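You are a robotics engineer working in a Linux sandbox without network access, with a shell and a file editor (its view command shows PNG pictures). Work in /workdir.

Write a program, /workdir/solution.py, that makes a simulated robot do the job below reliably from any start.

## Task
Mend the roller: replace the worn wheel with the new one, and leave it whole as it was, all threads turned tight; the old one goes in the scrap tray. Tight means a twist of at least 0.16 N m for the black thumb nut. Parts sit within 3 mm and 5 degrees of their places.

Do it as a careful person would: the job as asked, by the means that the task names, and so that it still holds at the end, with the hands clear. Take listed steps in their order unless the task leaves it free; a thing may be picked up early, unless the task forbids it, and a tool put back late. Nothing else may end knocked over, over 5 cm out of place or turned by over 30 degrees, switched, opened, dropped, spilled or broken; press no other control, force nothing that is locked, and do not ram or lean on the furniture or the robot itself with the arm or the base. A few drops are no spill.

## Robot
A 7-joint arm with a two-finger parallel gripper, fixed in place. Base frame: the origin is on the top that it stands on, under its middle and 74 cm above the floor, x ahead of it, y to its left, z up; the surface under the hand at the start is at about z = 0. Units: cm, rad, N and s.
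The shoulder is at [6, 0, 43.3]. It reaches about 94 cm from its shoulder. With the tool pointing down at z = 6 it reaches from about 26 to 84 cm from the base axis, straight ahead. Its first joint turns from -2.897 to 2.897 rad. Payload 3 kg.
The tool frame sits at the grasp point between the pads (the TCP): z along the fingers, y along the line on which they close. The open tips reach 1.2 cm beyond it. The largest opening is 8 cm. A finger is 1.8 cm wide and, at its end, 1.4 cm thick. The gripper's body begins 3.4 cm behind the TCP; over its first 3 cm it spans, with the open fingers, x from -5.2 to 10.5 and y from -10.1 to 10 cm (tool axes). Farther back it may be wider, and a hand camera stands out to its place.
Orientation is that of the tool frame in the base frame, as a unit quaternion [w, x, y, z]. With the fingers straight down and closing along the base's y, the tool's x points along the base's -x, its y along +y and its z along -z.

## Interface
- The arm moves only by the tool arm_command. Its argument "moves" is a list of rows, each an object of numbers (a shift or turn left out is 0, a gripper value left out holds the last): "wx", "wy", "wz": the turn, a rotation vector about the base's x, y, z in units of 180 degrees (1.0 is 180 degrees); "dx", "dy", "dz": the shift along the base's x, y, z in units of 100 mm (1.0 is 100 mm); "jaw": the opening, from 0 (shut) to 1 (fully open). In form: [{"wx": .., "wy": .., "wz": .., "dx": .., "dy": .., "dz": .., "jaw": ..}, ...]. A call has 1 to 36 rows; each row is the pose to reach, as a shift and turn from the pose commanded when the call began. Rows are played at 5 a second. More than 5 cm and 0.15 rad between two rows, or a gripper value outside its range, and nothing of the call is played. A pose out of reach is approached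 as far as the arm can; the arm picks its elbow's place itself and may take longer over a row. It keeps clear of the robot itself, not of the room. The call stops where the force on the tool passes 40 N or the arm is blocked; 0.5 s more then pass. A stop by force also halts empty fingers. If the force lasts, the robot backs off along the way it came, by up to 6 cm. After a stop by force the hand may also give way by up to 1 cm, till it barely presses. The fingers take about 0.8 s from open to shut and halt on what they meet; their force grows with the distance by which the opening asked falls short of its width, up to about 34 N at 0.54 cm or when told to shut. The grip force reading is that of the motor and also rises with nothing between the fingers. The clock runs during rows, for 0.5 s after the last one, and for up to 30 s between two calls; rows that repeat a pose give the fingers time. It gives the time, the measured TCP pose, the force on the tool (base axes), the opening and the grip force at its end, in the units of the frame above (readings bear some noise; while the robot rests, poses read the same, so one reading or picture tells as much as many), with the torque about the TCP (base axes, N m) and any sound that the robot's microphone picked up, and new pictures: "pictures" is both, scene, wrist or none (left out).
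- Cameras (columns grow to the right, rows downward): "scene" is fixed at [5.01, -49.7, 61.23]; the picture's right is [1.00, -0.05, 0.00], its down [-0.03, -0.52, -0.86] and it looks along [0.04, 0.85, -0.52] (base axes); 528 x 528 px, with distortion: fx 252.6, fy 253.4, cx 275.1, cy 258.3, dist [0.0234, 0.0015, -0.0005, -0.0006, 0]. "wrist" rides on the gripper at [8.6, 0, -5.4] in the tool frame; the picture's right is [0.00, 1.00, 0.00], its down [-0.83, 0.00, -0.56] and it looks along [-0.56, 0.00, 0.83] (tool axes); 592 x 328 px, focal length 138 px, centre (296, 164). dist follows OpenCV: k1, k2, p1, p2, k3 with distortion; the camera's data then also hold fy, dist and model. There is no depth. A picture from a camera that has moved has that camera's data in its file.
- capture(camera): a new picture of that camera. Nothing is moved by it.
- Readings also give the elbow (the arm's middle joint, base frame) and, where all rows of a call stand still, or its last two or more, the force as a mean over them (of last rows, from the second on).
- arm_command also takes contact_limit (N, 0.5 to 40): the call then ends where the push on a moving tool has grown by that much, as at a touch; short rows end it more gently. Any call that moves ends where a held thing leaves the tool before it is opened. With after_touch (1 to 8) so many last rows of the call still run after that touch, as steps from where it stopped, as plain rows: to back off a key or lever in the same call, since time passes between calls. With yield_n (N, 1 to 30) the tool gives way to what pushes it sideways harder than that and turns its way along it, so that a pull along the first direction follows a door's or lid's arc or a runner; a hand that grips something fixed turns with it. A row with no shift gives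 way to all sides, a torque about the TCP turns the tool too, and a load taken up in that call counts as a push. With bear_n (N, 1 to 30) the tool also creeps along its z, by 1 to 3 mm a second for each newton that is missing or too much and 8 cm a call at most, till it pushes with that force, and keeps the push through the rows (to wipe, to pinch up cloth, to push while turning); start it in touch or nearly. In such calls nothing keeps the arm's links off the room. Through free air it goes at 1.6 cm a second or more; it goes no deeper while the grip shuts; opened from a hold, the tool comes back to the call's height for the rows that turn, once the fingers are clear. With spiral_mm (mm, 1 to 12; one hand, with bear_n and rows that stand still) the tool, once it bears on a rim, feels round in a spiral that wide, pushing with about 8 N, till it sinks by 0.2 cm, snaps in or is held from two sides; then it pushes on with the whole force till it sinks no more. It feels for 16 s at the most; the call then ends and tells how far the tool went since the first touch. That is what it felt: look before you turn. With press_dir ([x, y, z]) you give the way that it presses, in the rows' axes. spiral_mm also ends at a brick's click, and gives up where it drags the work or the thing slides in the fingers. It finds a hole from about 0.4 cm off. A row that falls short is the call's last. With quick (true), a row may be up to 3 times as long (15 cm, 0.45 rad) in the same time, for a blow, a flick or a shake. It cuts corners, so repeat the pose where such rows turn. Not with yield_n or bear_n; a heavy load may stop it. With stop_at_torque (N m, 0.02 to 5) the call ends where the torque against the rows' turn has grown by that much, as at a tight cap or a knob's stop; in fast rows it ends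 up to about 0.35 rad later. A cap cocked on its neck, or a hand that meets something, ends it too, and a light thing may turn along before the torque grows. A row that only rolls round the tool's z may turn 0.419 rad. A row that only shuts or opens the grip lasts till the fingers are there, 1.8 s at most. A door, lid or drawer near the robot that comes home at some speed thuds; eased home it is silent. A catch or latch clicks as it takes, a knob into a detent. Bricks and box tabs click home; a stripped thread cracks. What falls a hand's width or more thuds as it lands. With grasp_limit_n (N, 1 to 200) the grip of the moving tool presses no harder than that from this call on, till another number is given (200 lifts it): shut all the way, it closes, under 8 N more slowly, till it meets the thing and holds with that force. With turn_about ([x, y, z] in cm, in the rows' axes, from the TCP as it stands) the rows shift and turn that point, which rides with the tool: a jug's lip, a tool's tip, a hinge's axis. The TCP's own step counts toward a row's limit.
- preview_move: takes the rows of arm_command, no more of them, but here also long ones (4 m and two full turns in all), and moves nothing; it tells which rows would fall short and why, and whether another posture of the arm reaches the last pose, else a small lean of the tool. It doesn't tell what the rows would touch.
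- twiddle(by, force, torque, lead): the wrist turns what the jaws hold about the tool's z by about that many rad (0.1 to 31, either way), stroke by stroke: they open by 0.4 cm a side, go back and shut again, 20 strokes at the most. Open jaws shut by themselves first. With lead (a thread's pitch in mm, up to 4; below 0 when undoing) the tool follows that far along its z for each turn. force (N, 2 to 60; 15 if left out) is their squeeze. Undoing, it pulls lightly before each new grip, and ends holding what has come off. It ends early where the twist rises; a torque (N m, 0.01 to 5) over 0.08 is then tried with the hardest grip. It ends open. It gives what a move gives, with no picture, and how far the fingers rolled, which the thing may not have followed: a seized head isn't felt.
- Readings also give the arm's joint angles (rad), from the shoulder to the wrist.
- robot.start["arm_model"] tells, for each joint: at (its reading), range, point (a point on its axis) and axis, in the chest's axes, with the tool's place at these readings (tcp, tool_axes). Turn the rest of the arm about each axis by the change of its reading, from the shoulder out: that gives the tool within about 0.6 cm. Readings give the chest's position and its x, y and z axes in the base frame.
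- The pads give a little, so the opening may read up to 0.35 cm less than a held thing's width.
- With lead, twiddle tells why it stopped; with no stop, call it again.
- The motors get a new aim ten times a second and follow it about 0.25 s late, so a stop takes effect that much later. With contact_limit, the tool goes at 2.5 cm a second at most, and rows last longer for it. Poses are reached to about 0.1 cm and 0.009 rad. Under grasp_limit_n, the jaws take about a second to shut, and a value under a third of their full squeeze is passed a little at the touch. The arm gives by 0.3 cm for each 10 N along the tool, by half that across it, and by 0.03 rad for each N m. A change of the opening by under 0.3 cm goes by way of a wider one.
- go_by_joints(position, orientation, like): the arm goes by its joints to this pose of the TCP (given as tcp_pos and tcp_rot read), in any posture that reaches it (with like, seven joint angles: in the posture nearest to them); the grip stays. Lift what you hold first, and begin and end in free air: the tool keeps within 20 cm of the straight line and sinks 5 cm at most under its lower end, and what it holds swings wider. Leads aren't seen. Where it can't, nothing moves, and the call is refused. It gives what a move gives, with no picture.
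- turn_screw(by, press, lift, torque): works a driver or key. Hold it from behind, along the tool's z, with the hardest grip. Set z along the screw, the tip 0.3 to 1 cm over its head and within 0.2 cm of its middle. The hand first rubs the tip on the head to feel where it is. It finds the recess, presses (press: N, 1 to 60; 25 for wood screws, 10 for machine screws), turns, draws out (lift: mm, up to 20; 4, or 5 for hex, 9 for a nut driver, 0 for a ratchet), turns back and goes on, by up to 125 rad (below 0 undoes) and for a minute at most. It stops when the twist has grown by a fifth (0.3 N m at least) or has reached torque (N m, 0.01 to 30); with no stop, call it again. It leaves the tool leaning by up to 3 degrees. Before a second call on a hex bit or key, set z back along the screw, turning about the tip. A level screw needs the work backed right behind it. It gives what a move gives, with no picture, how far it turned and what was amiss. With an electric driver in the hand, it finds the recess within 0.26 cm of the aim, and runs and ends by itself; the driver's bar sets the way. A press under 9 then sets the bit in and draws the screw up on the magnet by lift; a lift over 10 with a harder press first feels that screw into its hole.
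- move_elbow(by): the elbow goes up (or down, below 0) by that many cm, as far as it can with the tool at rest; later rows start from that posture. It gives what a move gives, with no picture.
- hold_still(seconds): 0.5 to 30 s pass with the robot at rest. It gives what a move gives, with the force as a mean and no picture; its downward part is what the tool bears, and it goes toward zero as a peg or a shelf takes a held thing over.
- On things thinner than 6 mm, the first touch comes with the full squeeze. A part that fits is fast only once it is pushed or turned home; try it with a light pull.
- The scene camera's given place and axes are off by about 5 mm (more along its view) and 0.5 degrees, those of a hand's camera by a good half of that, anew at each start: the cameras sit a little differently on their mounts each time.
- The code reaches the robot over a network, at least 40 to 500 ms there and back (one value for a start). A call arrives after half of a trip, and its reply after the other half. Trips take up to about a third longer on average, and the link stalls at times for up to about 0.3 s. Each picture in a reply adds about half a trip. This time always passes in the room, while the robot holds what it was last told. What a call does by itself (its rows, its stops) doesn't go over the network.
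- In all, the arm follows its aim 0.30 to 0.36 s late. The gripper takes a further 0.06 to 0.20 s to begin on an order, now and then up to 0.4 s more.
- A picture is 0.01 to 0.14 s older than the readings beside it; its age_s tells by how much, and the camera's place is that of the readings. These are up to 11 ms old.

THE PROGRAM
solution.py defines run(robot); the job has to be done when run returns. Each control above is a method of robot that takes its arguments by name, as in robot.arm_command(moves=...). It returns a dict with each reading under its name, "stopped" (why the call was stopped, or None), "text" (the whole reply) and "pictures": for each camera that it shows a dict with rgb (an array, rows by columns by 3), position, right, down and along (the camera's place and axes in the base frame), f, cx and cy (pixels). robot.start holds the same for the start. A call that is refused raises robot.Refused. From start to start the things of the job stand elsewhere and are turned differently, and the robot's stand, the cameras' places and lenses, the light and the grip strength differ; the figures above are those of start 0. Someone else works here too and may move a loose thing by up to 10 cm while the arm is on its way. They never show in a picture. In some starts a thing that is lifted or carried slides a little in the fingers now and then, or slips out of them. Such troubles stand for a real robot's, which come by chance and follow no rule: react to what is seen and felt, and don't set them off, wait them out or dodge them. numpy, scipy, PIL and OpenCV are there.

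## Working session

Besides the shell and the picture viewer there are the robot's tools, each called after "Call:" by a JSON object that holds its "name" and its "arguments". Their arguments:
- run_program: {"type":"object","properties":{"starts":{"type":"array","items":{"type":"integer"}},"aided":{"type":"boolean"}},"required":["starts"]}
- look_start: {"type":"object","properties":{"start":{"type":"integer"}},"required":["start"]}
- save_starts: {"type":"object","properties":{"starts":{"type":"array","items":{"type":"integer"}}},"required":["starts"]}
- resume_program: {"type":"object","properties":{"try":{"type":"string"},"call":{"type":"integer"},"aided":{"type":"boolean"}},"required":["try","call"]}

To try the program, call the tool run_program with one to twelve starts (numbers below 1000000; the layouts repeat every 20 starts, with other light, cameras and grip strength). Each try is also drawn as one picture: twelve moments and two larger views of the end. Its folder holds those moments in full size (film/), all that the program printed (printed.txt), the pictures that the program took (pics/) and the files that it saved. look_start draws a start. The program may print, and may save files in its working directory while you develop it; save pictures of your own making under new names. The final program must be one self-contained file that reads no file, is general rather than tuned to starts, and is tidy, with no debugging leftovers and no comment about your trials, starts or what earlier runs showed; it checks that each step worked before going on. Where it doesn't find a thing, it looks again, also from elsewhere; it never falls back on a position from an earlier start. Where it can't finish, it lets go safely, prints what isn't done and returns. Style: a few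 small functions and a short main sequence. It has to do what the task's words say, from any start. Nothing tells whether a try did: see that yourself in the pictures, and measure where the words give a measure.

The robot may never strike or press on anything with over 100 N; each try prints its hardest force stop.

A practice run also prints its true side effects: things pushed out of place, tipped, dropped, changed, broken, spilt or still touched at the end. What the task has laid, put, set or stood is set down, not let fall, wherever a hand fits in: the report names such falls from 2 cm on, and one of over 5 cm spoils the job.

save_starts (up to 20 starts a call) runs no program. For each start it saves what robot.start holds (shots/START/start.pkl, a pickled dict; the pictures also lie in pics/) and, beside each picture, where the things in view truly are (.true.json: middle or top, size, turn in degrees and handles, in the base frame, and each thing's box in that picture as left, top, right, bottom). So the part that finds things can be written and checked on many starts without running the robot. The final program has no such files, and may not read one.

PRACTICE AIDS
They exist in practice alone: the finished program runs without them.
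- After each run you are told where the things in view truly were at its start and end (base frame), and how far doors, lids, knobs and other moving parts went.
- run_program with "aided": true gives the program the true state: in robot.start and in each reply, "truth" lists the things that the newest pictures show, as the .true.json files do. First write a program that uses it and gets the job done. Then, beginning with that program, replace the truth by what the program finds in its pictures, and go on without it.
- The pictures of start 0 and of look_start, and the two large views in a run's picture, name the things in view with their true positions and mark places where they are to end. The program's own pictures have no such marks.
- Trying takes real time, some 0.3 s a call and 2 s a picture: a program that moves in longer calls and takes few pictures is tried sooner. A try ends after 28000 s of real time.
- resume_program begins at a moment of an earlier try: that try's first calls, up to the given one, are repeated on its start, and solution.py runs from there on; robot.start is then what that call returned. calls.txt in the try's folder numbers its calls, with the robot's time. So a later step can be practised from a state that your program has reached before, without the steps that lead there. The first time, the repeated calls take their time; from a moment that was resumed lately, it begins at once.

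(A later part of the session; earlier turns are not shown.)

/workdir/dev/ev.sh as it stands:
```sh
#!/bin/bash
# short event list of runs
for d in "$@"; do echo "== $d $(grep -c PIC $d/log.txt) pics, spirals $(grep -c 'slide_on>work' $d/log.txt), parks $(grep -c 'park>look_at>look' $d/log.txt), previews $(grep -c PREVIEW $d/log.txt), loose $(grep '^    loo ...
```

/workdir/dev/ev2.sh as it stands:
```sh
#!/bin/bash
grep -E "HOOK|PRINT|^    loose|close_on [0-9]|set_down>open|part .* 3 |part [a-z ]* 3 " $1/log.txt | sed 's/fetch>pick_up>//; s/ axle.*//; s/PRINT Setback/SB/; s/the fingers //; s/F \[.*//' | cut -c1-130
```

View /workdir/v/s44.png

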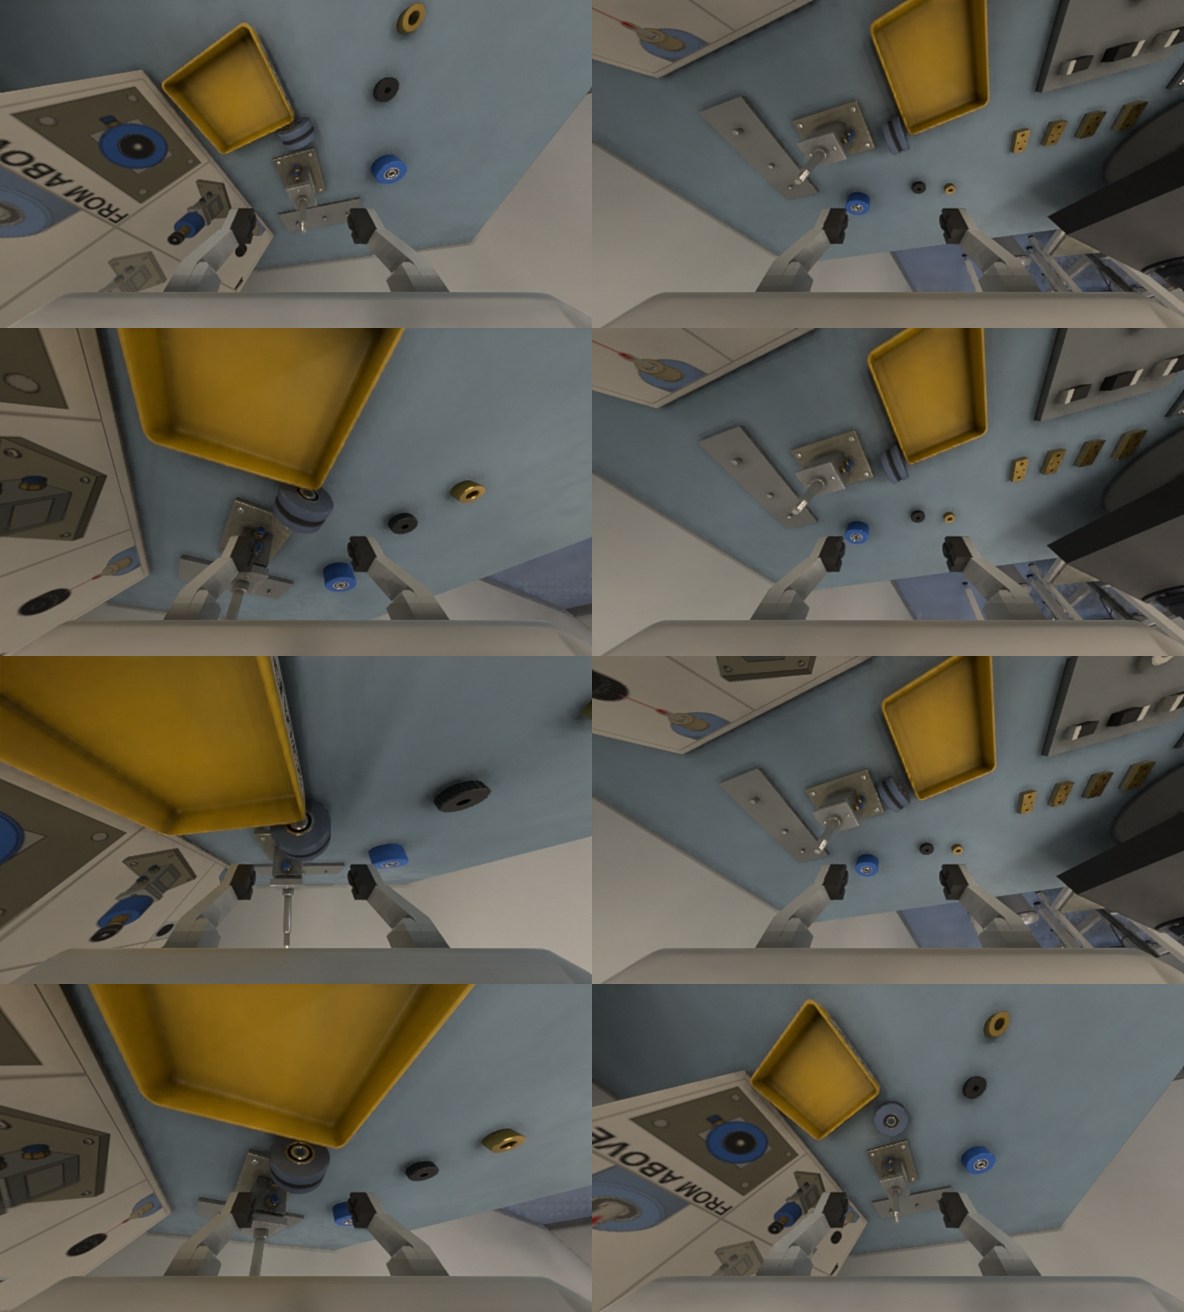

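Call:
{"name": "run_program", "arguments": {"starts": [54,55,56,57,58,59,60,61,62,63,64,65], "aided": false}}

```text
start 54: the program ran to its end; ended at 754 s after 165 calls; force stops 0; side effects: none; picture: runs/029_start54/film.png
truly, at the start (base frame, cm): new wheel middle [37.8, 15.2, 1.3], turned 69.0 degrees; brass collar middle [53.6, 21.3, 10.2], turned -135.0 degrees; black thumb nut middle [53.6, 21.3, 11.6], turned -135.0 degrees; worn wheel middle [53.6, 21.3, 8.3], turned -135.0 degrees; scrap tray top [46.5, 7.2, 0.4], turned -135.0 degrees; roller parts board middle [62.8, 31.9, 1.0], turned -135.0 degrees; scrap tray middle [46.5, 7.2, 1.5], turned -135.0 degrees; brass terminal block middle [26.0, 7.2, 0.5], turned -132.0 degrees
truly, at the end (base frame, cm): new wheel middle [53.6, 21.3, 8.3], turned 99.0 degrees; brass collar middle [53.6, 21.3, 10.2], turned -135.0 degrees; black thumb nut middle [53.6, 21.3, 11.6], turned 21.0 degrees; worn wheel middle [46.6, 7.3, 1.7], turned -73.0 degrees; scrap tray top [46.6, 7.2, 0.4], turned -135.0 degrees; scrap tray middle [46.6, 7.2, 1.5], turned -135.0 degrees; bypass diode middle [31.0, -1.9, 1.5], turned -135.0 degrees; roller leaflet middle [74.8, 8.3, 13.3], turned -133.0 degrees; white breather vent middle [31.5, -8.9, 1.5], turned -135.0 degrees; brass terminal block middle [26.0, 7.2, 0.5], turned -132.0 degrees; diode board middle [29.6, -6.9, 0.6], turned -135.0 degrees; roller parts board middle [62.8, 31.9, 1.0], turned -135.0 degrees
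Done: the new wheel is on, the nut is tight and the worn wheel is in the scrap tray.

start 55: the program ran to its end; ended at 764 s after 187 calls; force stops 0; side effects: none; picture: runs/029_start55/film.png
truly, at the start (base frame, cm): new wheel middle [69.1, -22.7, 1.8], turned 38.0 degrees; brass collar middle [63.0, -27.8, 10.2], turned 180.0 degrees; black thumb nut middle [63.0, -27.8, 11.6], turned 180.0 degrees; worn wheel middle [63.0, -27.8, 8.3], turned -180.0 degrees; scrap tray top [48.0, -32.8, 0.4], turned 180.0 degrees; brass terminal block middle [33.5, -18.3, 0.5], turned -177.0 degrees; brass terminal block middle [28.5, -18.3, 0.5], turned 178.0 degrees
truly, at the end (base frame, cm): new wheel middle [63.0, -27.8, 8.3], turned 17.0 degrees; brass collar middle [63.0, -27.8, 10.2], turned -179.0 degrees; black thumb nut middle [63.0, -27.8, 11.6], turned -15.0 degrees; worn wheel middle [47.9, -33.0, 1.7], turned 125.0 degrees; scrap tray top [48.0, -32.8, 0.4], turned 180.0 degrees; scrap tray middle [48.0, -32.8, 1.5], turned 180.0 degrees; bypass diode middle [30.6, -28.3, 1.5], turned -180.0 degrees; roller leaflet middle [60.5, -51.5, 13.3], turned 179.0 degrees; brass terminal block middle [33.5, -18.3, 0.5], turned -177.0 degrees; bypass diode middle [26.0, -28.3, 1.5], turned 0.0 degrees; white breather vent middle [26.0, -33.6, 1.5], turned -180.0 degrees; diode board middle [26.0, -30.8, 0.6], turned -180.0 degrees; brass terminal block middle [28.5, -18.3, 0.5], turned 178.0 degrees; bypass diode middle [21.4, -28.3, 1.5], turned -180.0 degrees; brass terminal block middle [23.5, -18.3, 0.5], turned 180.0 degrees; roller parts board middle [77.0, -26.8, 1.0], turned -180.0 degrees
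Done: the new wheel is on, the nut is tight and the worn wheel is in the scrap tray.

start 56: the program ran to its end; ended at 752 s after 170 calls; force stops 0; side effects: none; picture: runs/029_start56/film.png
truly, at the start (base frame, cm): new wheel middle [57.0, 39.0, 1.8], turned -34.0 degrees; brass collar middle [53.6, 28.4, 10.2], turned -135.0 degrees; black thumb nut middle [53.6, 28.4, 11.6], turned -135.0 degrees; worn wheel middle [53.6, 28.4, 8.3], turned -135.0 degrees; scrap tray top [46.5, 14.3, 0.4], turned -135.0 degrees; junction box leaflet middle [32.3, -29.5, 13.3], turned -135.0 degrees; white breather vent middle [31.5, -1.8, 1.5], turned -135.0 degrees; diode board middle [29.6, 0.1, 0.6], turned -135.0 degrees; bypass diode middle [27.8, 1.9, 1.5], turned 45.0 degrees; bypass diode middle [31.0, 5.2, 1.5], turned -135.0 degrees
truly, at the end (base frame, cm): new wheel middle [53.6, 28.4, 8.3], turned -42.0 degrees; brass collar middle [53.6, 28.4, 10.2], turned -135.0 degrees; black thumb nut middle [53.6, 28.4, 11.6], turned 27.0 degrees; worn wheel middle [46.6, 14.4, 1.7], turned -161.0 degrees; scrap tray top [46.5, 14.3, 0.4], turned -135.0 degrees; scrap tray middle [46.5, 14.3, 1.5], turned -135.0 degrees; bypass diode middle [31.0, 5.2, 1.5], turned -135.0 degrees; brass terminal block middle [26.0, 14.3, 0.5], turned -132.0 degrees; white breather vent middle [31.5, -1.8, 1.5], turned -135.0 degrees; roller leaflet middle [74.9, 15.9, 13.3], turned -138.0 degrees; diode board middle [29.6, 0.1, 0.6], turned -135.0 degrees; brass terminal block middle [22.5, 10.7, 0.5], turned -137.0 degrees; roller parts board middle [64.6, 38.4, 1.0], turned -138.0 degrees
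Setback: the new wheel is no longer where it lay.
Done: the new wheel is on, the nut is tight and the worn wheel is in the scrap tray.

start 57: the program ran to its end; ended at 745 s after 169 calls; force stops 0; side effects: none; picture: runs/029_start57/film.png
truly, at the start (base frame, cm): new wheel middle [63.1, 42.0, 2.1], turned 21.0 degrees; brass collar middle [64.2, 24.9, 10.2], turned -135.0 degrees; black thumb nut middle [64.2, 24.9, 11.6], turned -135.0 degrees; worn wheel middle [64.2, 24.9, 8.3], turned -135.0 degrees; scrap tray top [57.1, 10.7, 0.4], turned -135.0 degrees
truly, at the end (base frame, cm): new wheel middle [64.2, 24.9, 8.3], turned -51.0 degrees; brass collar middle [64.2, 24.8, 10.2], turned -135.0 degrees; black thumb nut middle [64.2, 24.9, 11.6], turned 54.0 degrees; worn wheel middle [57.1, 10.8, 1.7], turned -85.0 degrees; scrap tray top [57.2, 10.7, 0.4], turned -135.0 degrees; scrap tray middle [57.2, 10.7, 1.5], turned -135.0 degrees; bypass diode middle [41.6, 1.6, 1.5], turned -135.0 degrees; roller leaflet middle [84.8, 11.4, 13.3], turned -131.0 degrees; white breather vent middle [42.1, -5.4, 1.5], turned -135.0 degrees; brass terminal block middle [36.6, 10.7, 0.5], turned -132.0 degrees; diode board middle [40.2, -3.4, 0.6], turned -135.0 degrees; brass terminal block middle [33.1, 7.2, 0.5], turned -137.0 degrees
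Setback: the thumb nut is no longer where it lay.
Done: the new wheel is on, the nut is tight and the worn wheel is in the scrap tray.

start 58: the program ran to its end; ended at 745 s after 163 calls; force stops 0; side effects: none; picture: runs/029_start58/film.png
truly, at the start (base frame, cm): new wheel middle [50.9, 25.1, 1.3], turned -80.0 degrees; brass collar middle [60.7, 21.4, 10.2], turned -135.0 degrees; black thumb nut middle [60.7, 21.4, 11.6], turned -135.0 degrees; worn wheel middle [60.7, 21.4, 8.3], turned -135.0 degrees; scrap tray top [53.6, 7.2, 0.4], turned -135.0 degrees; scrap tray middle [53.6, 7.2, 1.5], turned -135.0 degrees; roller leaflet middle [77.7, 3.8, 13.3], turned -136.0 degrees; bypass diode middle [38.1, -1.9, 1.5], turned -135.0 degrees; white breather vent middle [38.6, -8.9, 1.5], turned -135.0 degrees; bypass diode middle [34.9, -5.2, 1.5], turned 45.0 degrees; diode board middle [36.6, -6.9, 0.6], turned -135.0 degrees; bypass diode middle [31.6, -8.4, 1.5], turned -135.0 degrees; brass terminal block middle [33.1, 7.2, 0.5], turned -132.0 degrees; brass terminal block middle [29.6, 3.7, 0.5], turned -137.0 degrees; junction box leaflet middle [39.4, -36.5, 13.3], turned -135.0 degrees
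truly, at the end (base frame, cm): new wheel middle [60.6, 21.3, 8.3], turned -68.0 degrees; brass collar middle [60.7, 21.4, 10.2], turned -127.0 degrees; black thumb nut middle [60.7, 21.4, 11.6], turned -146.0 degrees; worn wheel middle [53.6, 7.1, 1.7], turned 123.0 degrees; scrap tray top [53.6, 7.2, 0.4], turned -135.0 degrees; scrap tray middle [53.6, 7.2, 1.5], turned -135.0 degrees; roller leaflet middle [77.7, 3.8, 13.3], turned -136.0 degrees; bypass diode middle [38.1, -1.9, 1.5], turned -135.0 degrees; brass terminal block middle [33.1, 7.2, 0.5], turned -132.0 degrees; bypass diode middle [34.9, -5.2, 1.5], turned 45.0 degrees; white breather vent middle [38.6, -8.9, 1.5], turned -135.0 degrees; diode board middle [36.6, -6.9, 0.6], turned -135.0 degrees; brass terminal block middle [29.6, 3.7, 0.5], turned -137.0 degrees; bypass diode middle [31.6, -8.4, 1.5], turned -135.0 degrees; roller parts board middle [69.9, 32.0, 1.0], turned -135.0 degrees
Done: the new wheel is on, the nut is tight and the worn wheel is in the scrap tray.

start 59: the program ran to its end; ended at 762 s after 189 calls; force stops 0; side effects: none; picture: runs/029_start59/film.png
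truly, at the start (base frame, cm): new wheel middle [58.6, 30.8, 2.1], turned 53.0 degrees; brass collar middle [53.6, 28.4, 10.2], turned -135.0 degrees; black thumb nut middle [53.6, 28.4, 11.6], turned -135.0 degrees; worn wheel middle [53.6, 28.4, 8.3], turned -135.0 degrees; scrap tray top [46.5, 14.3, 0.4], turned -135.0 degrees; junction box leaflet middle [32.3, -29.5, 13.3], turned -135.0 degrees; white breather vent middle [31.5, -1.8, 1.5], turned -135.0 degrees; diode board middle [29.6, 0.1, 0.6], turned -135.0 degrees; bypass diode middle [27.8, 1.9, 1.5], turned 45.0 degrees; bypass diode middle [24.5, -1.3, 1.5], turned -135.0 degrees; bypass diode middle [31.0, 5.2, 1.5], turned -135.0 degrees; roller leaflet middle [66.3, 6.7, 13.3], turned -135.0 degrees; junction box housing middle [14.0, -11.2, 2.1], turned -135.0 degrees; scrap tray middle [46.5, 14.3, 1.5], turned -135.0 degrees
truly, at the end (base frame, cm): new wheel middle [53.6, 28.4, 8.3], turned -80.0 degrees; brass collar middle [53.6, 28.4, 10.2], turned -135.0 degrees; black thumb nut middle [53.6, 28.4, 11.6], turned 26.0 degrees; worn wheel middle [46.6, 14.3, 1.7], turned 124.0 degrees; scrap tray top [46.6, 14.3, 0.4], turned -135.0 degrees; scrap tray middle [46.6, 14.3, 1.5], turned -135.0 degrees; roller leaflet middle [66.3, 6.7, 13.3], turned -135.0 degrees; bypass diode middle [31.0, 5.2, 1.5], turned -135.0 degrees; brass terminal block middle [26.0, 14.3, 0.5], turned -132.0 degrees; bypass diode middle [27.8, 1.9, 1.5], turned 45.0 degrees; white breather vent middle [31.5, -1.8, 1.5], turned -135.0 degrees; diode board middle [29.6, 0.1, 0.6], turned -135.0 degrees; brass terminal block middle [22.5, 10.7, 0.5], turned -137.0 degrees; bypass diode middle [24.5, -1.3,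 1.5], turned -135.0 degrees; brass terminal block middle [19.0, 7.2, 0.5], turned -135.0 degrees; roller parts board middle [62.8, 39.0, 1.0], turned -135.0 degrees
Done: the new wheel is on, the nut is tight and the worn wheel is in the scrap tray.

start 60: the program ran to its end; ended at 793 s after 199 calls; force stops 0; side effects: none; picture: runs/029_start60/film.png
truly, at the start (base frame, cm): new wheel middle [48.2, 23.3, 1.9], turned 1.0 degrees; brass collar middle [53.6, 21.3, 10.2], turned -135.0 degrees; black thumb nut middle [53.6, 21.3, 11.6], turned -135.0 degrees; worn wheel middle [53.6, 21.3, 8.3], turned -135.0 degrees; scrap tray top [46.5, 7.2, 0.4], turned -135.0 degrees; scrap tray middle [46.5, 7.2, 1.5], turned -135.0 degrees; roller leaflet middle [72.3, 5.7, 13.3], turned -136.0 degrees; bypass diode middle [31.0, -1.9, 1.5], turned -135.0 degrees; white breather vent middle [31.5, -8.9, 1.5], turned -135.0 degrees; diode board middle [29.6, -6.9, 0.6], turned -135.0 degrees; brass terminal block middle [22.5, 3.7, 0.5], turned -137.0 degrees
truly, at the end (base frame, cm): new wheel middle [53.6, 21.3, 8.3], turned 27.0 degrees; brass collar middle [53.6, 21.3, 10.2], turned -135.0 degrees; black thumb nut middle [53.6, 21.3, 11.6], turned 46.0 degrees; worn wheel middle [46.5, 7.3, 1.7], turned -148.0 degrees; scrap tray top [46.5, 7.2, 0.4], turned -135.0 degrees; scrap tray middle [46.5, 7.2, 1.5], turned -135.0 degrees; bypass diode middle [31.0, -1.9, 1.5], turned -135.0 degrees; roller leaflet middle [72.3, 5.7, 13.3], turned -136.0 degrees; brass terminal block middle [26.0, 7.2, 0.5], turned -132.0 degrees; bypass diode middle [27.8, -5.2, 1.5], turned 45.0 degrees; white breather vent middle [31.5, -8.9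, 1.5], turned -135.0 degrees; diode board middle [29.6, -6.9, 0.6], turned -135.0 degrees; brass terminal block middle [22.5, 3.7, 0.5], turned -137.0 degrees; roller parts board middle [62.8, 31.9, 1.0], turned -135.0 degrees
Setback: the thumb nut is no longer where it lay.
Done: the new wheel is on, the nut is tight and the worn wheel is in the scrap tray.

start 61: the program ran to its end; ended at 739 s after 164 calls; force stops 0; side effects: none; picture: runs/029_start61/film.png
truly, at the start (base frame, cm): new wheel middle [71.0, 30.7, 2.1], turned 164.0 degrees; brass collar middle [60.7, 21.3, 10.2], turned -135.0 degrees; black thumb nut middle [60.7, 21.3, 11.6], turned -135.0 degrees; worn wheel middle [60.7, 21.3, 8.3], turned -135.0 degrees; scrap tray top [53.6, 7.2, 0.4], turned -135.0 degrees; scrap tray middle [53.6, 7.2, 1.5], turned -135.0 degrees; bypass diode middle [38.1, -1.9, 1.5], turned -135.0 degrees; white breather vent middle [38.6, -8.9, 1.5], turned -135.0 degrees; bypass diode middle [34.9, -5.2, 1.5], turned 45.0 degrees; diode board middle [36.6, -6.9, 0.6], turned -135.0 degrees; brass terminal block middle [33.1, 7.2, 0.5], turned -132.0 degrees; bypass diode middle [31.6, -8.4, 1.5], turned -135.0 degrees; brass terminal block middle [29.6, 3.7, 0.5], turned -137.0 degrees; roller leaflet middle [77.8, 3.7, 13.3], turned -134.0 degrees
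truly, at the end (base frame, cm): new wheel middle [60.7, 21.3, 8.3], turned 175.0 degrees; brass collar middle [60.6, 21.3, 10.2], turned -135.0 degrees; black thumb nut middle [60.7, 21.3, 11.6], turned 17.0 degrees; worn wheel middle [53.6, 7.2, 1.7], turned -102.0 degrees; scrap tray top [53.6, 7.2, 0.4], turned -135.0 degrees; scrap tray middle [53.6, 7.2, 1.5], turned -135.0 degrees; roller leaflet middle [77.8, 3.7, 13.3], turned -134.0 degrees; bypass diode middle [38.1, -1.9, 1.5], turned -135.0 degrees; brass terminal block middle [33.1, 7.2, 0.5], turned -132.0 degrees; white breather vent middle [38.6, -8.9, 1.5], turned -135.0 degrees; diode board middle [36.6, -6.9, 0.6], turned -135.0 degrees
Done: the new wheel is on, the nut is tight and the worn wheel is in the scrap tray.

start 62: the program ran to its end; ended at 921 s after 250 calls; force stops 0; side effects: none; picture: runs/029_start62/film.png
truly, at the start (base frame, cm): new wheel middle [70.7, 36.3, 2.1], turned 7.0 degrees; brass collar middle [64.2, 24.9, 10.2], turned -135.0 degrees; black thumb nut middle [64.2, 24.9, 11.6], turned -135.0 degrees; worn wheel middle [64.2, 24.9, 8.3], turned -135.0 degrees; scrap tray top [57.1, 10.7, 0.4], turned -135.0 degrees; scrap tray middle [57.1, 10.7, 1.5], turned -135.0 degrees; brass terminal block middle [36.6, 10.7, 0.5], turned -132.0 degrees; bypass diode middle [41.6, 1.6, 1.5], turned -135.0 degrees; brass terminal block middle [33.1, 7.2, 0.5], turned -137.0 degrees; roller parts board middle [75.2, 34.8, 1.0], turned -152.0 degrees; bypass diode middle [38.4, -1.6, 1.5], turned 45.0 degrees; roller leaflet middle [78.7, 6.3, 13.3], turned -135.0 degrees; brass terminal block middle [29.6, 3.7, 0.5], turned -135.0 degrees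; diode board middle [40.2, -3.4, 0.6], turned -135.0 degrees
truly, at the end (base frame, cm): new wheel middle [64.2, 24.9, 8.3], turned -29.0 degrees; brass collar middle [64.2, 24.9, 10.2], turned -52.0 degrees; black thumb nut middle [64.2, 24.9, 11.6], turned -175.0 degrees; worn wheel middle [57.3, 10.5, 1.7], turned 155.0 degrees; scrap tray top [57.1, 10.7, 0.4], turned -135.0 degrees; scrap tray middle [57.1, 10.7, 1.5], turned -135.0 degrees; roller leaflet middle [78.7, 6.3, 13.3], turned -135.0 degrees; bypass diode middle [41.6, 1.6, 1.5], turned -135.0 degrees; brass terminal block middle [36.6, 10.7, 0.5], turned -132.0 degrees; bypass diode middle [38.4, -1.6, 1.5], turned 45.0 degrees; white breather vent middle [42.1, -5.4, 1.5], turned -135.0 degrees; brass terminal block middle [33.1, 7.2, 0.5], turned -137.0 degrees; diode board middle [40.2, -3.4, 0.6], turned -135.0 degrees; brass terminal block middle [29.6, 3.7, 0.5], turned -135.0 degrees; roller parts board middle [75.2, 34.8, 1.0], turned -152.0 degrees
Setback: the brass collar left the fingers.
Setback: the brass collar left the fingers.
Setback: the brass collar left the fingers.
Done: the new wheel is on, the nut is tight and the worn wheel is in the scrap tray.

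start 63: the program ran to its end; ended at 738 s after 175 calls; force stops 0; side effects: none; picture: runs/029_start63/film.png
truly, at the start (base frame, cm): new wheel middle [67.7, 44.2, 2.1], turned -46.0 degrees; brass collar middle [53.6, 28.4, 10.2], turned -135.0 degrees; black thumb nut middle [53.6, 28.4, 11.6], turned -135.0 degrees; worn wheel middle [53.6, 28.4, 8.3], turned -135.0 degrees; scrap tray top [46.5, 14.3, 0.4], turned -135.0 degrees; white breather vent middle [31.5, -1.8, 1.5], turned -135.0 degrees; bypass diode middle [31.0, 5.2, 1.5], turned -135.0 degrees; bypass diode middle [27.8, 1.9, 1.5], turned 45.0 degrees; diode board middle [29.6, 0.1, 0.6], turned -135.0 degrees; bypass diode middle [24.5, -1.3, 1.5], turned -135.0 degrees; junction box leaflet middle [32.3, -29.5, 13.3], turned -135.0 degrees; scrap tray middle [46.5, 14.3, 1.5], turned -135.0 degrees; brass terminal block middle [26.0, 14.3, 0.5], turned -132.0 degrees; brass terminal block middle [22.5, 10.7, 0.5], turned -137.0 degrees
truly, at the end (base frame, cm): new wheel middle [53.6, 28.4, 8.3], turned -51.0 degrees; brass collar middle [53.6, 28.4, 10.2], turned -136.0 degrees; black thumb nut middle [53.6, 28.4, 11.6], turned 27.0 degrees; worn wheel middle [46.6, 14.3, 1.7], turned -92.0 degrees; scrap tray top [46.5, 14.3, 0.4], turned -135.0 degrees; scrap tray middle [46.5, 14.3, 1.5], turned -135.0 degrees; bypass diode middle [31.0, 5.2, 1.5], turned -135.0 degrees; roller leaflet middle [74.5, 13.6, 13.3], turned -134.0 degrees; white breather vent middle [31.5, -1.8, 1.5], turned -135.0 degrees; brass terminal block middle [26.0, 14.3, 0.5], turned -132.0 degrees; diode board middle [29.6, 0.1, 0.6], turned -135.0 degrees; brass terminal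 block middle [22.5, 10.7, 0.5], turned -137.0 degrees
Setback: the worn wheel left the fingers.
Done: the new wheel is on, the nut is tight and the worn wheel is in the scrap tray.

start 64: the program ran to its end; ended at 764 s after 184 calls; force stops 0; side effects: none; picture: runs/029_start64/film.png
truly, at the start (base frame, cm): new wheel middle [44.1, 41.6, 1.3], turned 133.0 degrees; brass collar middle [53.6, 28.4, 10.2], turned -135.0 degrees; black thumb nut middle [53.6, 28.4, 11.6], turned -135.0 degrees; worn wheel middle [53.6, 28.4, 8.3], turned -135.0 degrees; scrap tray top [46.5, 14.3, 0.4], turned -135.0 degrees
truly, at the end (base frame, cm): new wheel middle [53.6, 28.4, 8.3], turned 131.0 degrees; brass collar middle [53.6, 28.4, 10.2], turned -136.0 degrees; black thumb nut middle [53.6, 28.4, 11.6], turned 27.0 degrees; worn wheel middle [46.6, 14.5, 1.7], turned -176.0 degrees; scrap tray top [46.5, 14.3, 0.4], turned -135.0 degrees; scrap tray middle [46.5, 14.3, 1.5], turned -135.0 degrees; roller leaflet middle [69.0, 10.3, 13.3], turned -134.0 degrees; bypass diode middle [31.0, 5.2, 1.5], turned -135.0 degrees; brass terminal block middle [26.0, 14.3, 0.5], turned -132.0 degrees; white breather vent middle [31.5, -1.8, 1.5], turned -135.0 degrees; diode board middle [29.6, 0.1, 0.6], turned -135.0 degrees; brass terminal block middle [22.5, 10.7, 0.5], turned -137.0 degrees; roller parts board middle [62.8, 39.0, 1.0], turned -135.0 degrees
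Setback: the new wheel is no longer where it lay.
Done: the new wheel is on, the nut is tight and the worn wheel is in the scrap tray.

start 65: the program ran to its end; ended at 789 s after 216 calls; force stops 0; side effects: none; picture: runs/029_start65/film.png
truly, at the start (base frame, cm): new wheel middle [77.0, 39.3, 1.8], turned 167.0 degrees; brass collar middle [64.2, 24.9, 10.2], turned -135.0 degrees; black thumb nut middle [64.2, 24.9, 11.6], turned -135.0 degrees; worn wheel middle [64.2, 24.9, 8.3], turned -135.0 degrees; scrap tray top [57.1, 10.7, 0.4], turned -135.0 degrees; junction box leaflet middle [42.9, -33.0, 13.3], turned -135.0 degrees; white breather vent middle [42.1, -5.4, 1.5], turned -135.0 degrees; bypass diode middle [38.4, -1.6, 1.5], turned 45.0 degrees; bypass diode middle [35.1, -4.9, 1.5], turned -135.0 degrees; diode board middle [40.2, -3.4, 0.6], turned -135.0 degrees; bypass diode middle [41.6, 1.6, 1.5], turned -135.0 degrees; junction box housing middle [24.6, -14.7, 2.1], turned -135.0 degrees; brass terminal block middle [29.6, 3.7, 0.5], turned -135.0 degrees; brass terminal block middle [33.1, 7.2, 0.5], turned -137.0 degrees; brass terminal block middle [26.0, 0.1, 0.5], turned -131.0 degrees; scrap tray middle [57.1, 10.7, 1.5], turned -135.0 degrees
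truly, at the end (base frame, cm): new wheel middle [64.2, 24.9, 8.3], turned -5.0 degrees; brass collar middle [64.2, 24.9, 10.2], turned -123.0 degrees; black thumb nut middle [64.2, 24.9, 11.6], turned -153.0 degrees; worn wheel middle [57.1, 11.0, 1.7], turned 140.0 degrees; scrap tray top [57.2, 10.7, 0.4], turned -135.0 degrees; scrap tray middle [57.2, 10.7, 1.5], turned -135.0 degrees; roller leaflet middle [80.0, 6.7, 13.3], turned -131.0 degrees; bypass diode middle [41.6, 1.6, 1.5], turned -135.0 degrees; brass terminal block middle [36.6, 10.7, 0.5], turned -132.0 degrees; white breather vent middle [42.1, -5.4, 1.5], turned -135.0 degrees; diode board middle [40.2, -3.4, 0.6], turned -135.0 degrees; roller parts board middle [68.7, 36.0, 1.0], turned -104.0 degrees
Done: the new wheel is on, the nut is tight and the worn wheel is in the scrap tray.
```

```bash
cd /workdir; dev/ev.sh runs/029_* | cut -c1-220; dev/ev2.sh runs/029_start63; dev/ev2.sh runs/029_start62; grep -B8 -A12 "PRINT Setback" runs/029_start63/log.txt | cut -c1-170
```

```text
== runs/029_start54 32 pics, spirals 2, parks 2, previews 6, loose 1/0.87 0/0.82 0/0.86 , seats 8.25/0.88 10.13/0.61 11.66/0.77 , rolled 37.367
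== runs/029_start55 35 pics, spirals 2, parks 3, previews 9, loose 11/0.90 1/0.91 0/0.85 0/0.90 , seats 8.24/0.89 9.97/0.64 11.67/0.83 , rolled 37.193
== runs/029_start56 34 pics, spirals 2, parks 2, previews 7, loose 11/0.89 0/0.90 0/0.75 0/0.87 , seats 8.3/0.89 10.15/0.59 11.67/0.78 , rolled 37.978
PRINT Setback: the new wheel is no longer where it lay.
== runs/029_start57 34 pics, spirals 1, parks 2, previews 7, loose 174/0.87 0/0.84 0/0.89 0/0.87 , seats 8.23/0.89 9.96/0.64 11.64/0.80 , rolled 38.066
PRINT Setback: the thumb nut is no longer where it lay.
== runs/029_start58 30 pics, spirals 3, parks 2, previews 6, loose 1/0.90 0/0.84 0/0.89 , seats 8.27/0.90 10.1/0.58 11.69/0.80 , rolled 38.118
== runs/029_start59 35 pics, spirals 2, parks 3, previews 8, loose 10/0.78 1/0.91 0/0.72 0/0.89 , seats 8.31/0.89 10.03/0.62 11.64/0.81 , rolled 37.228
== runs/029_start60 39 pics, spirals 2, parks 3, previews 9, loose 12/0.86 0/0.90 0/0.72 0/0.87 0/0.88 , seats 8.26/0.89 9.99/0.58 11.67/0.82 , rolled 38.17
PRINT Setback: the thumb nut is no longer where it lay.
== runs/029_start61 30 pics, spirals 2, parks 2, previews 6, loose 174/0.89 0/0.85 0/0.90 , seats 8.3/0.89 10.01/0.63 11.66/0.81 , rolled 38.031
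== runs/029_start62 48 pics, spirals 2, parks 3, previews 12, loose 0/0.86 90/0.75 0/0.86 0/0.85 174/0.90 0/0.86 0/0.91 , seats 8.23/0.89 10.06/0.63 11.65/0.81 , rolled 37.996
PRINT Setback: the brass collar left the fingers.
PRINT Setback: the brass collar left the fingers.
PRINT Setback: the brass collar left the fingers.
== runs/029_start63 33 pics, spirals 2, parks 2, previews 6, loose 4/0.79 173/0.89 0/0.85 0/0.90 , seats 8.22/0.90 10.1/0.57 11.64/0.78 , rolled 37.228
PRINT Setback: the worn wheel left the fingers.
== runs/029_start64 39 pics, spirals 3, parks 2, previews 7, loose 0/0.91 1/0.90 0/0.82 0/0.86 , seats 8.3/0.89 10.2/0.56 11.63/0.77 , rolled 37.367
PRINT Setback: the new wheel is no longer where it lay.
== runs/029_start65 36 pics, spirals 3, parks 3, previews 24, loose 12/0.90 1/0.92 0/0.85 0/0.91 , seats 8.24/0.90 10.03/0.61 11.66/0.82 , rolled 37.262
28 fetch>take_off>grip>close_on 1 230.8 [53.58, 28.4, 13.7] gap 2.75 
40 park>set_down>open 1 257.5 [44.1, 44.72, 2.21] gap 4.25 
47 fetch>take_off>grip>close_on 1 274.9 [53.72, 28.43, 10.91] gap 2.14 
57 park>set_down>open 1 297.2 [37.77, 44.7, 1.3] gap 3.42 
64 fetch>take_off>grip>close_on 1 314.7 [53.68, 28.44, 9.38] gap 5.15 
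SB: the worn wheel left the fingers.
    loose worn wheel 2 [53.62 28.42  8.22] tilt 4 match 0.79
79 fetch>take_off>grip>close_on 1 349.2 [53.6, 28.44, 9.31] gap 5.11 
90 scrap>set_down>open 1 373.8 [46.59, 14.33, 2.71] gap 6.41 
    part new wheel 1 [68.67 45.04  1.3 ] tilt 3 match 0.89
    loose new wheel 2 [67.76 44.21  2.18] tilt 173 match 0.89
    part new wheel 3 [67.73 44.21  2.14] tilt 177 match 0.90
108 grip>close_on 1 411.7 [67.75, 44.24, 3.14] gap 5.09 
    loose brass collar 2 [37.76 44.66  0.61] tilt 0 match 0.85
    part brass collar 3 [37.76 44.67  0.62] tilt 0 match 0.85
132 grip>close_on 1 470.2 [37.75, 44.67, 1.46] gap 2.12 
    loose thumb nut 2 [44.18 44.76  0.66] tilt 0 match 0.90
    part thumb nut 3 [44.16 44.79  0.62] tilt 0 match 0.89
155 grip>close_on 1 522.0 [44.09, 44.82, 1.41] gap 2.77 
PRINT Done: the new wheel is on, the nut is tight and the worn wheel is in the scrap tray.
29 fetch>take_off>grip>close_on 1 264.3 [64.2, 24.94, 13.62] gap 2.89 
41 park>set_down>open 1 290.9 [51.74, 39.16, 1.46] gap 4.16 
48 fetch>take_off>grip>close_on 1 307.3 [64.22, 24.87, 10.94] gap 2.1 
SB: the brass collar left the fingers.
    loose brass collar 2 [47.43 41.17  0.59] tilt 0 match 0.86
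    part brass collar 3 [47.42 41.17  0.63] tilt 0 match 0.86
67 grip>close_on 1 345.3 [47.45, 41.17, 1.45] gap 2.06 
SB: the brass collar left the fingers.
    loose brass collar 2 [44.2  37.1   1.16] tilt 90 match 0.75
    part brass collar 3 [44.2  37.11  1.07] tilt 90 match 0.72
86 grip>close_on 1 385.1 [43.83, 37.24, 1.79] gap 2.1 
99 fetch>park>set_down>open 1 414.1 [50.74, 33.79, 1.61] gap 3.45 
    loose brass collar 2 [51.11 33.26  0.53] tilt 0 match 0.86
    part brass collar 3 [51.11 33.25  0.59] tilt 0 match 0.86
115 grip>close_on 1 449.6 [51.19, 33.26, 1.4] gap 2.07 
SB: the brass collar left the fingers.
    loose brass collar 2 [42.44 18.68  0.52] tilt 0 match 0.85
    part brass collar 3 [42.44 18.68  0.61] tilt 0 match 0.85
136 grip>close_on 1 489.9 [42.47, 18.68, 1.39] gap 2.1 
146 park>set_down>open 1 510.9 [51.07, 33.3, 1.4] gap 3.48 
153 fetch>take_off>grip>close_on 1 527.8 [64.21, 24.9, 9.45] gap 5.14 
165 scrap>set_down>open 1 552.4 [57.35, 10.55, 2.84] gap 6.43 
    part new wheel 1 [71.14 36.86  1.3 ] tilt 3 match 0.88
    loose new wheel 2 [70.69 36.31  2.16] tilt 174 match 0.90
    part new wheel 3 [70.67 36.29  2.18] tilt 179 match 0.91
184 grip>close_on 1 589.9 [70.59, 36.22, 3.28] gap 5.18 
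    loose brass collar 2 [51.09 33.32  0.55] tilt 0 match 0.86
    part brass collar 3 [51.09 33.3   0.58] tilt 0 match 0.86
208 grip>close_on 1 644.2 [51.06, 33.27, 1.44] gap 2.04 
    loose thumb nut 2 [51.54 40.13  0.65] tilt 0 match 0.91
    part thumb nut 3 [51.53 40.14  0.66] tilt 0 match 0.91
231 grip>close_on 1 694.0 [51.62, 40.2, 1.58] gap 2.8 
PRINT Done: the new wheel is on, the nut is tight and the worn wheel is in the scrap tray.
60 fetch>take_off>travel 10 305.1 [53.65, 28.46, 16.96] gap 3.42 F [0.0, -1.0, -0.1]  
61 fetch>take_off>open 1 306.6 [53.72, 28.44, 16.93] gap 7.43 F [-0.1, -0.3, 0.2]  
62 fetch>take_off 4 310.1 [53.71, 28.5, 11.36] gap 7.43 F [0.5, -0.5, -0.3]  
63 fetch>take_off 8 312.6 [53.7, 28.4, 9.37] gap 7.43 F [-0.5, -1.2, 0.4]  
64 fetch>take_off>grip>close_on 1 314.7 [53.68, 28.44, 9.38] gap 5.15 F [-0.3, 2.9, -0.4]  
65 fetch>take_off 15 319.4 [53.83, 28.27, 15.6] gap 1.59 F [-0.6, 0.2, -0.5]  stopped in row 15: the held thing left the tool; the command
66 open 1 321.1 [53.83, 28.27, 15.59] gap 6.79 F [0.2, -0.1, 0.0]  
67  hold_still 323.8 [53.83, 28.27, 15.59] gap 6.79 F [-0.2, 0.0, -0.3]  
PRINT Setback: the worn wheel left the fingers.
68 clear_hand>rise 3 325.3 [53.81, 28.28, 17.01] gap 6.79 F [0.1, -0.8, 0.0]  
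69 fetch>find>vantages>look_at>travel 3 326.8 [53.81, 28.27, 17.0] gap 6.79 F [-0.3, 0.2, 0.4]  
70 fetch>find>vantages>look_at>look PIC
    part worn wheel 1 [55.99 29.74  1.3 ] tilt 26 match 0.69
    part worn wheel 1 [45.25 43.71  1.3 ] tilt 52 match 0.50
    part worn wheel 1 [44.31 44.52  1.3 ] tilt 59 match 0.46
    part worn wheel 1 [70.26 44.92  1.3 ] tilt 40 match 0.28
    part worn wheel 1 [53.67 28.45  8.2 ] tilt 13 match 0.82
    part worn wheel 1 [52.38 27.78 10.9 ] tilt 35 match 0.67
    part worn wheel 1 [51.8  27.45 12.1 ] tilt 43 match 0.58
71 fetch>find>inspect>look_at>travel 3 329.9 [53.72, 28.48, 17.02] gap 6.79 F [-0.2, 0.4, 0.7]  
72 fetch>find>inspect>look_at>look PIC
```

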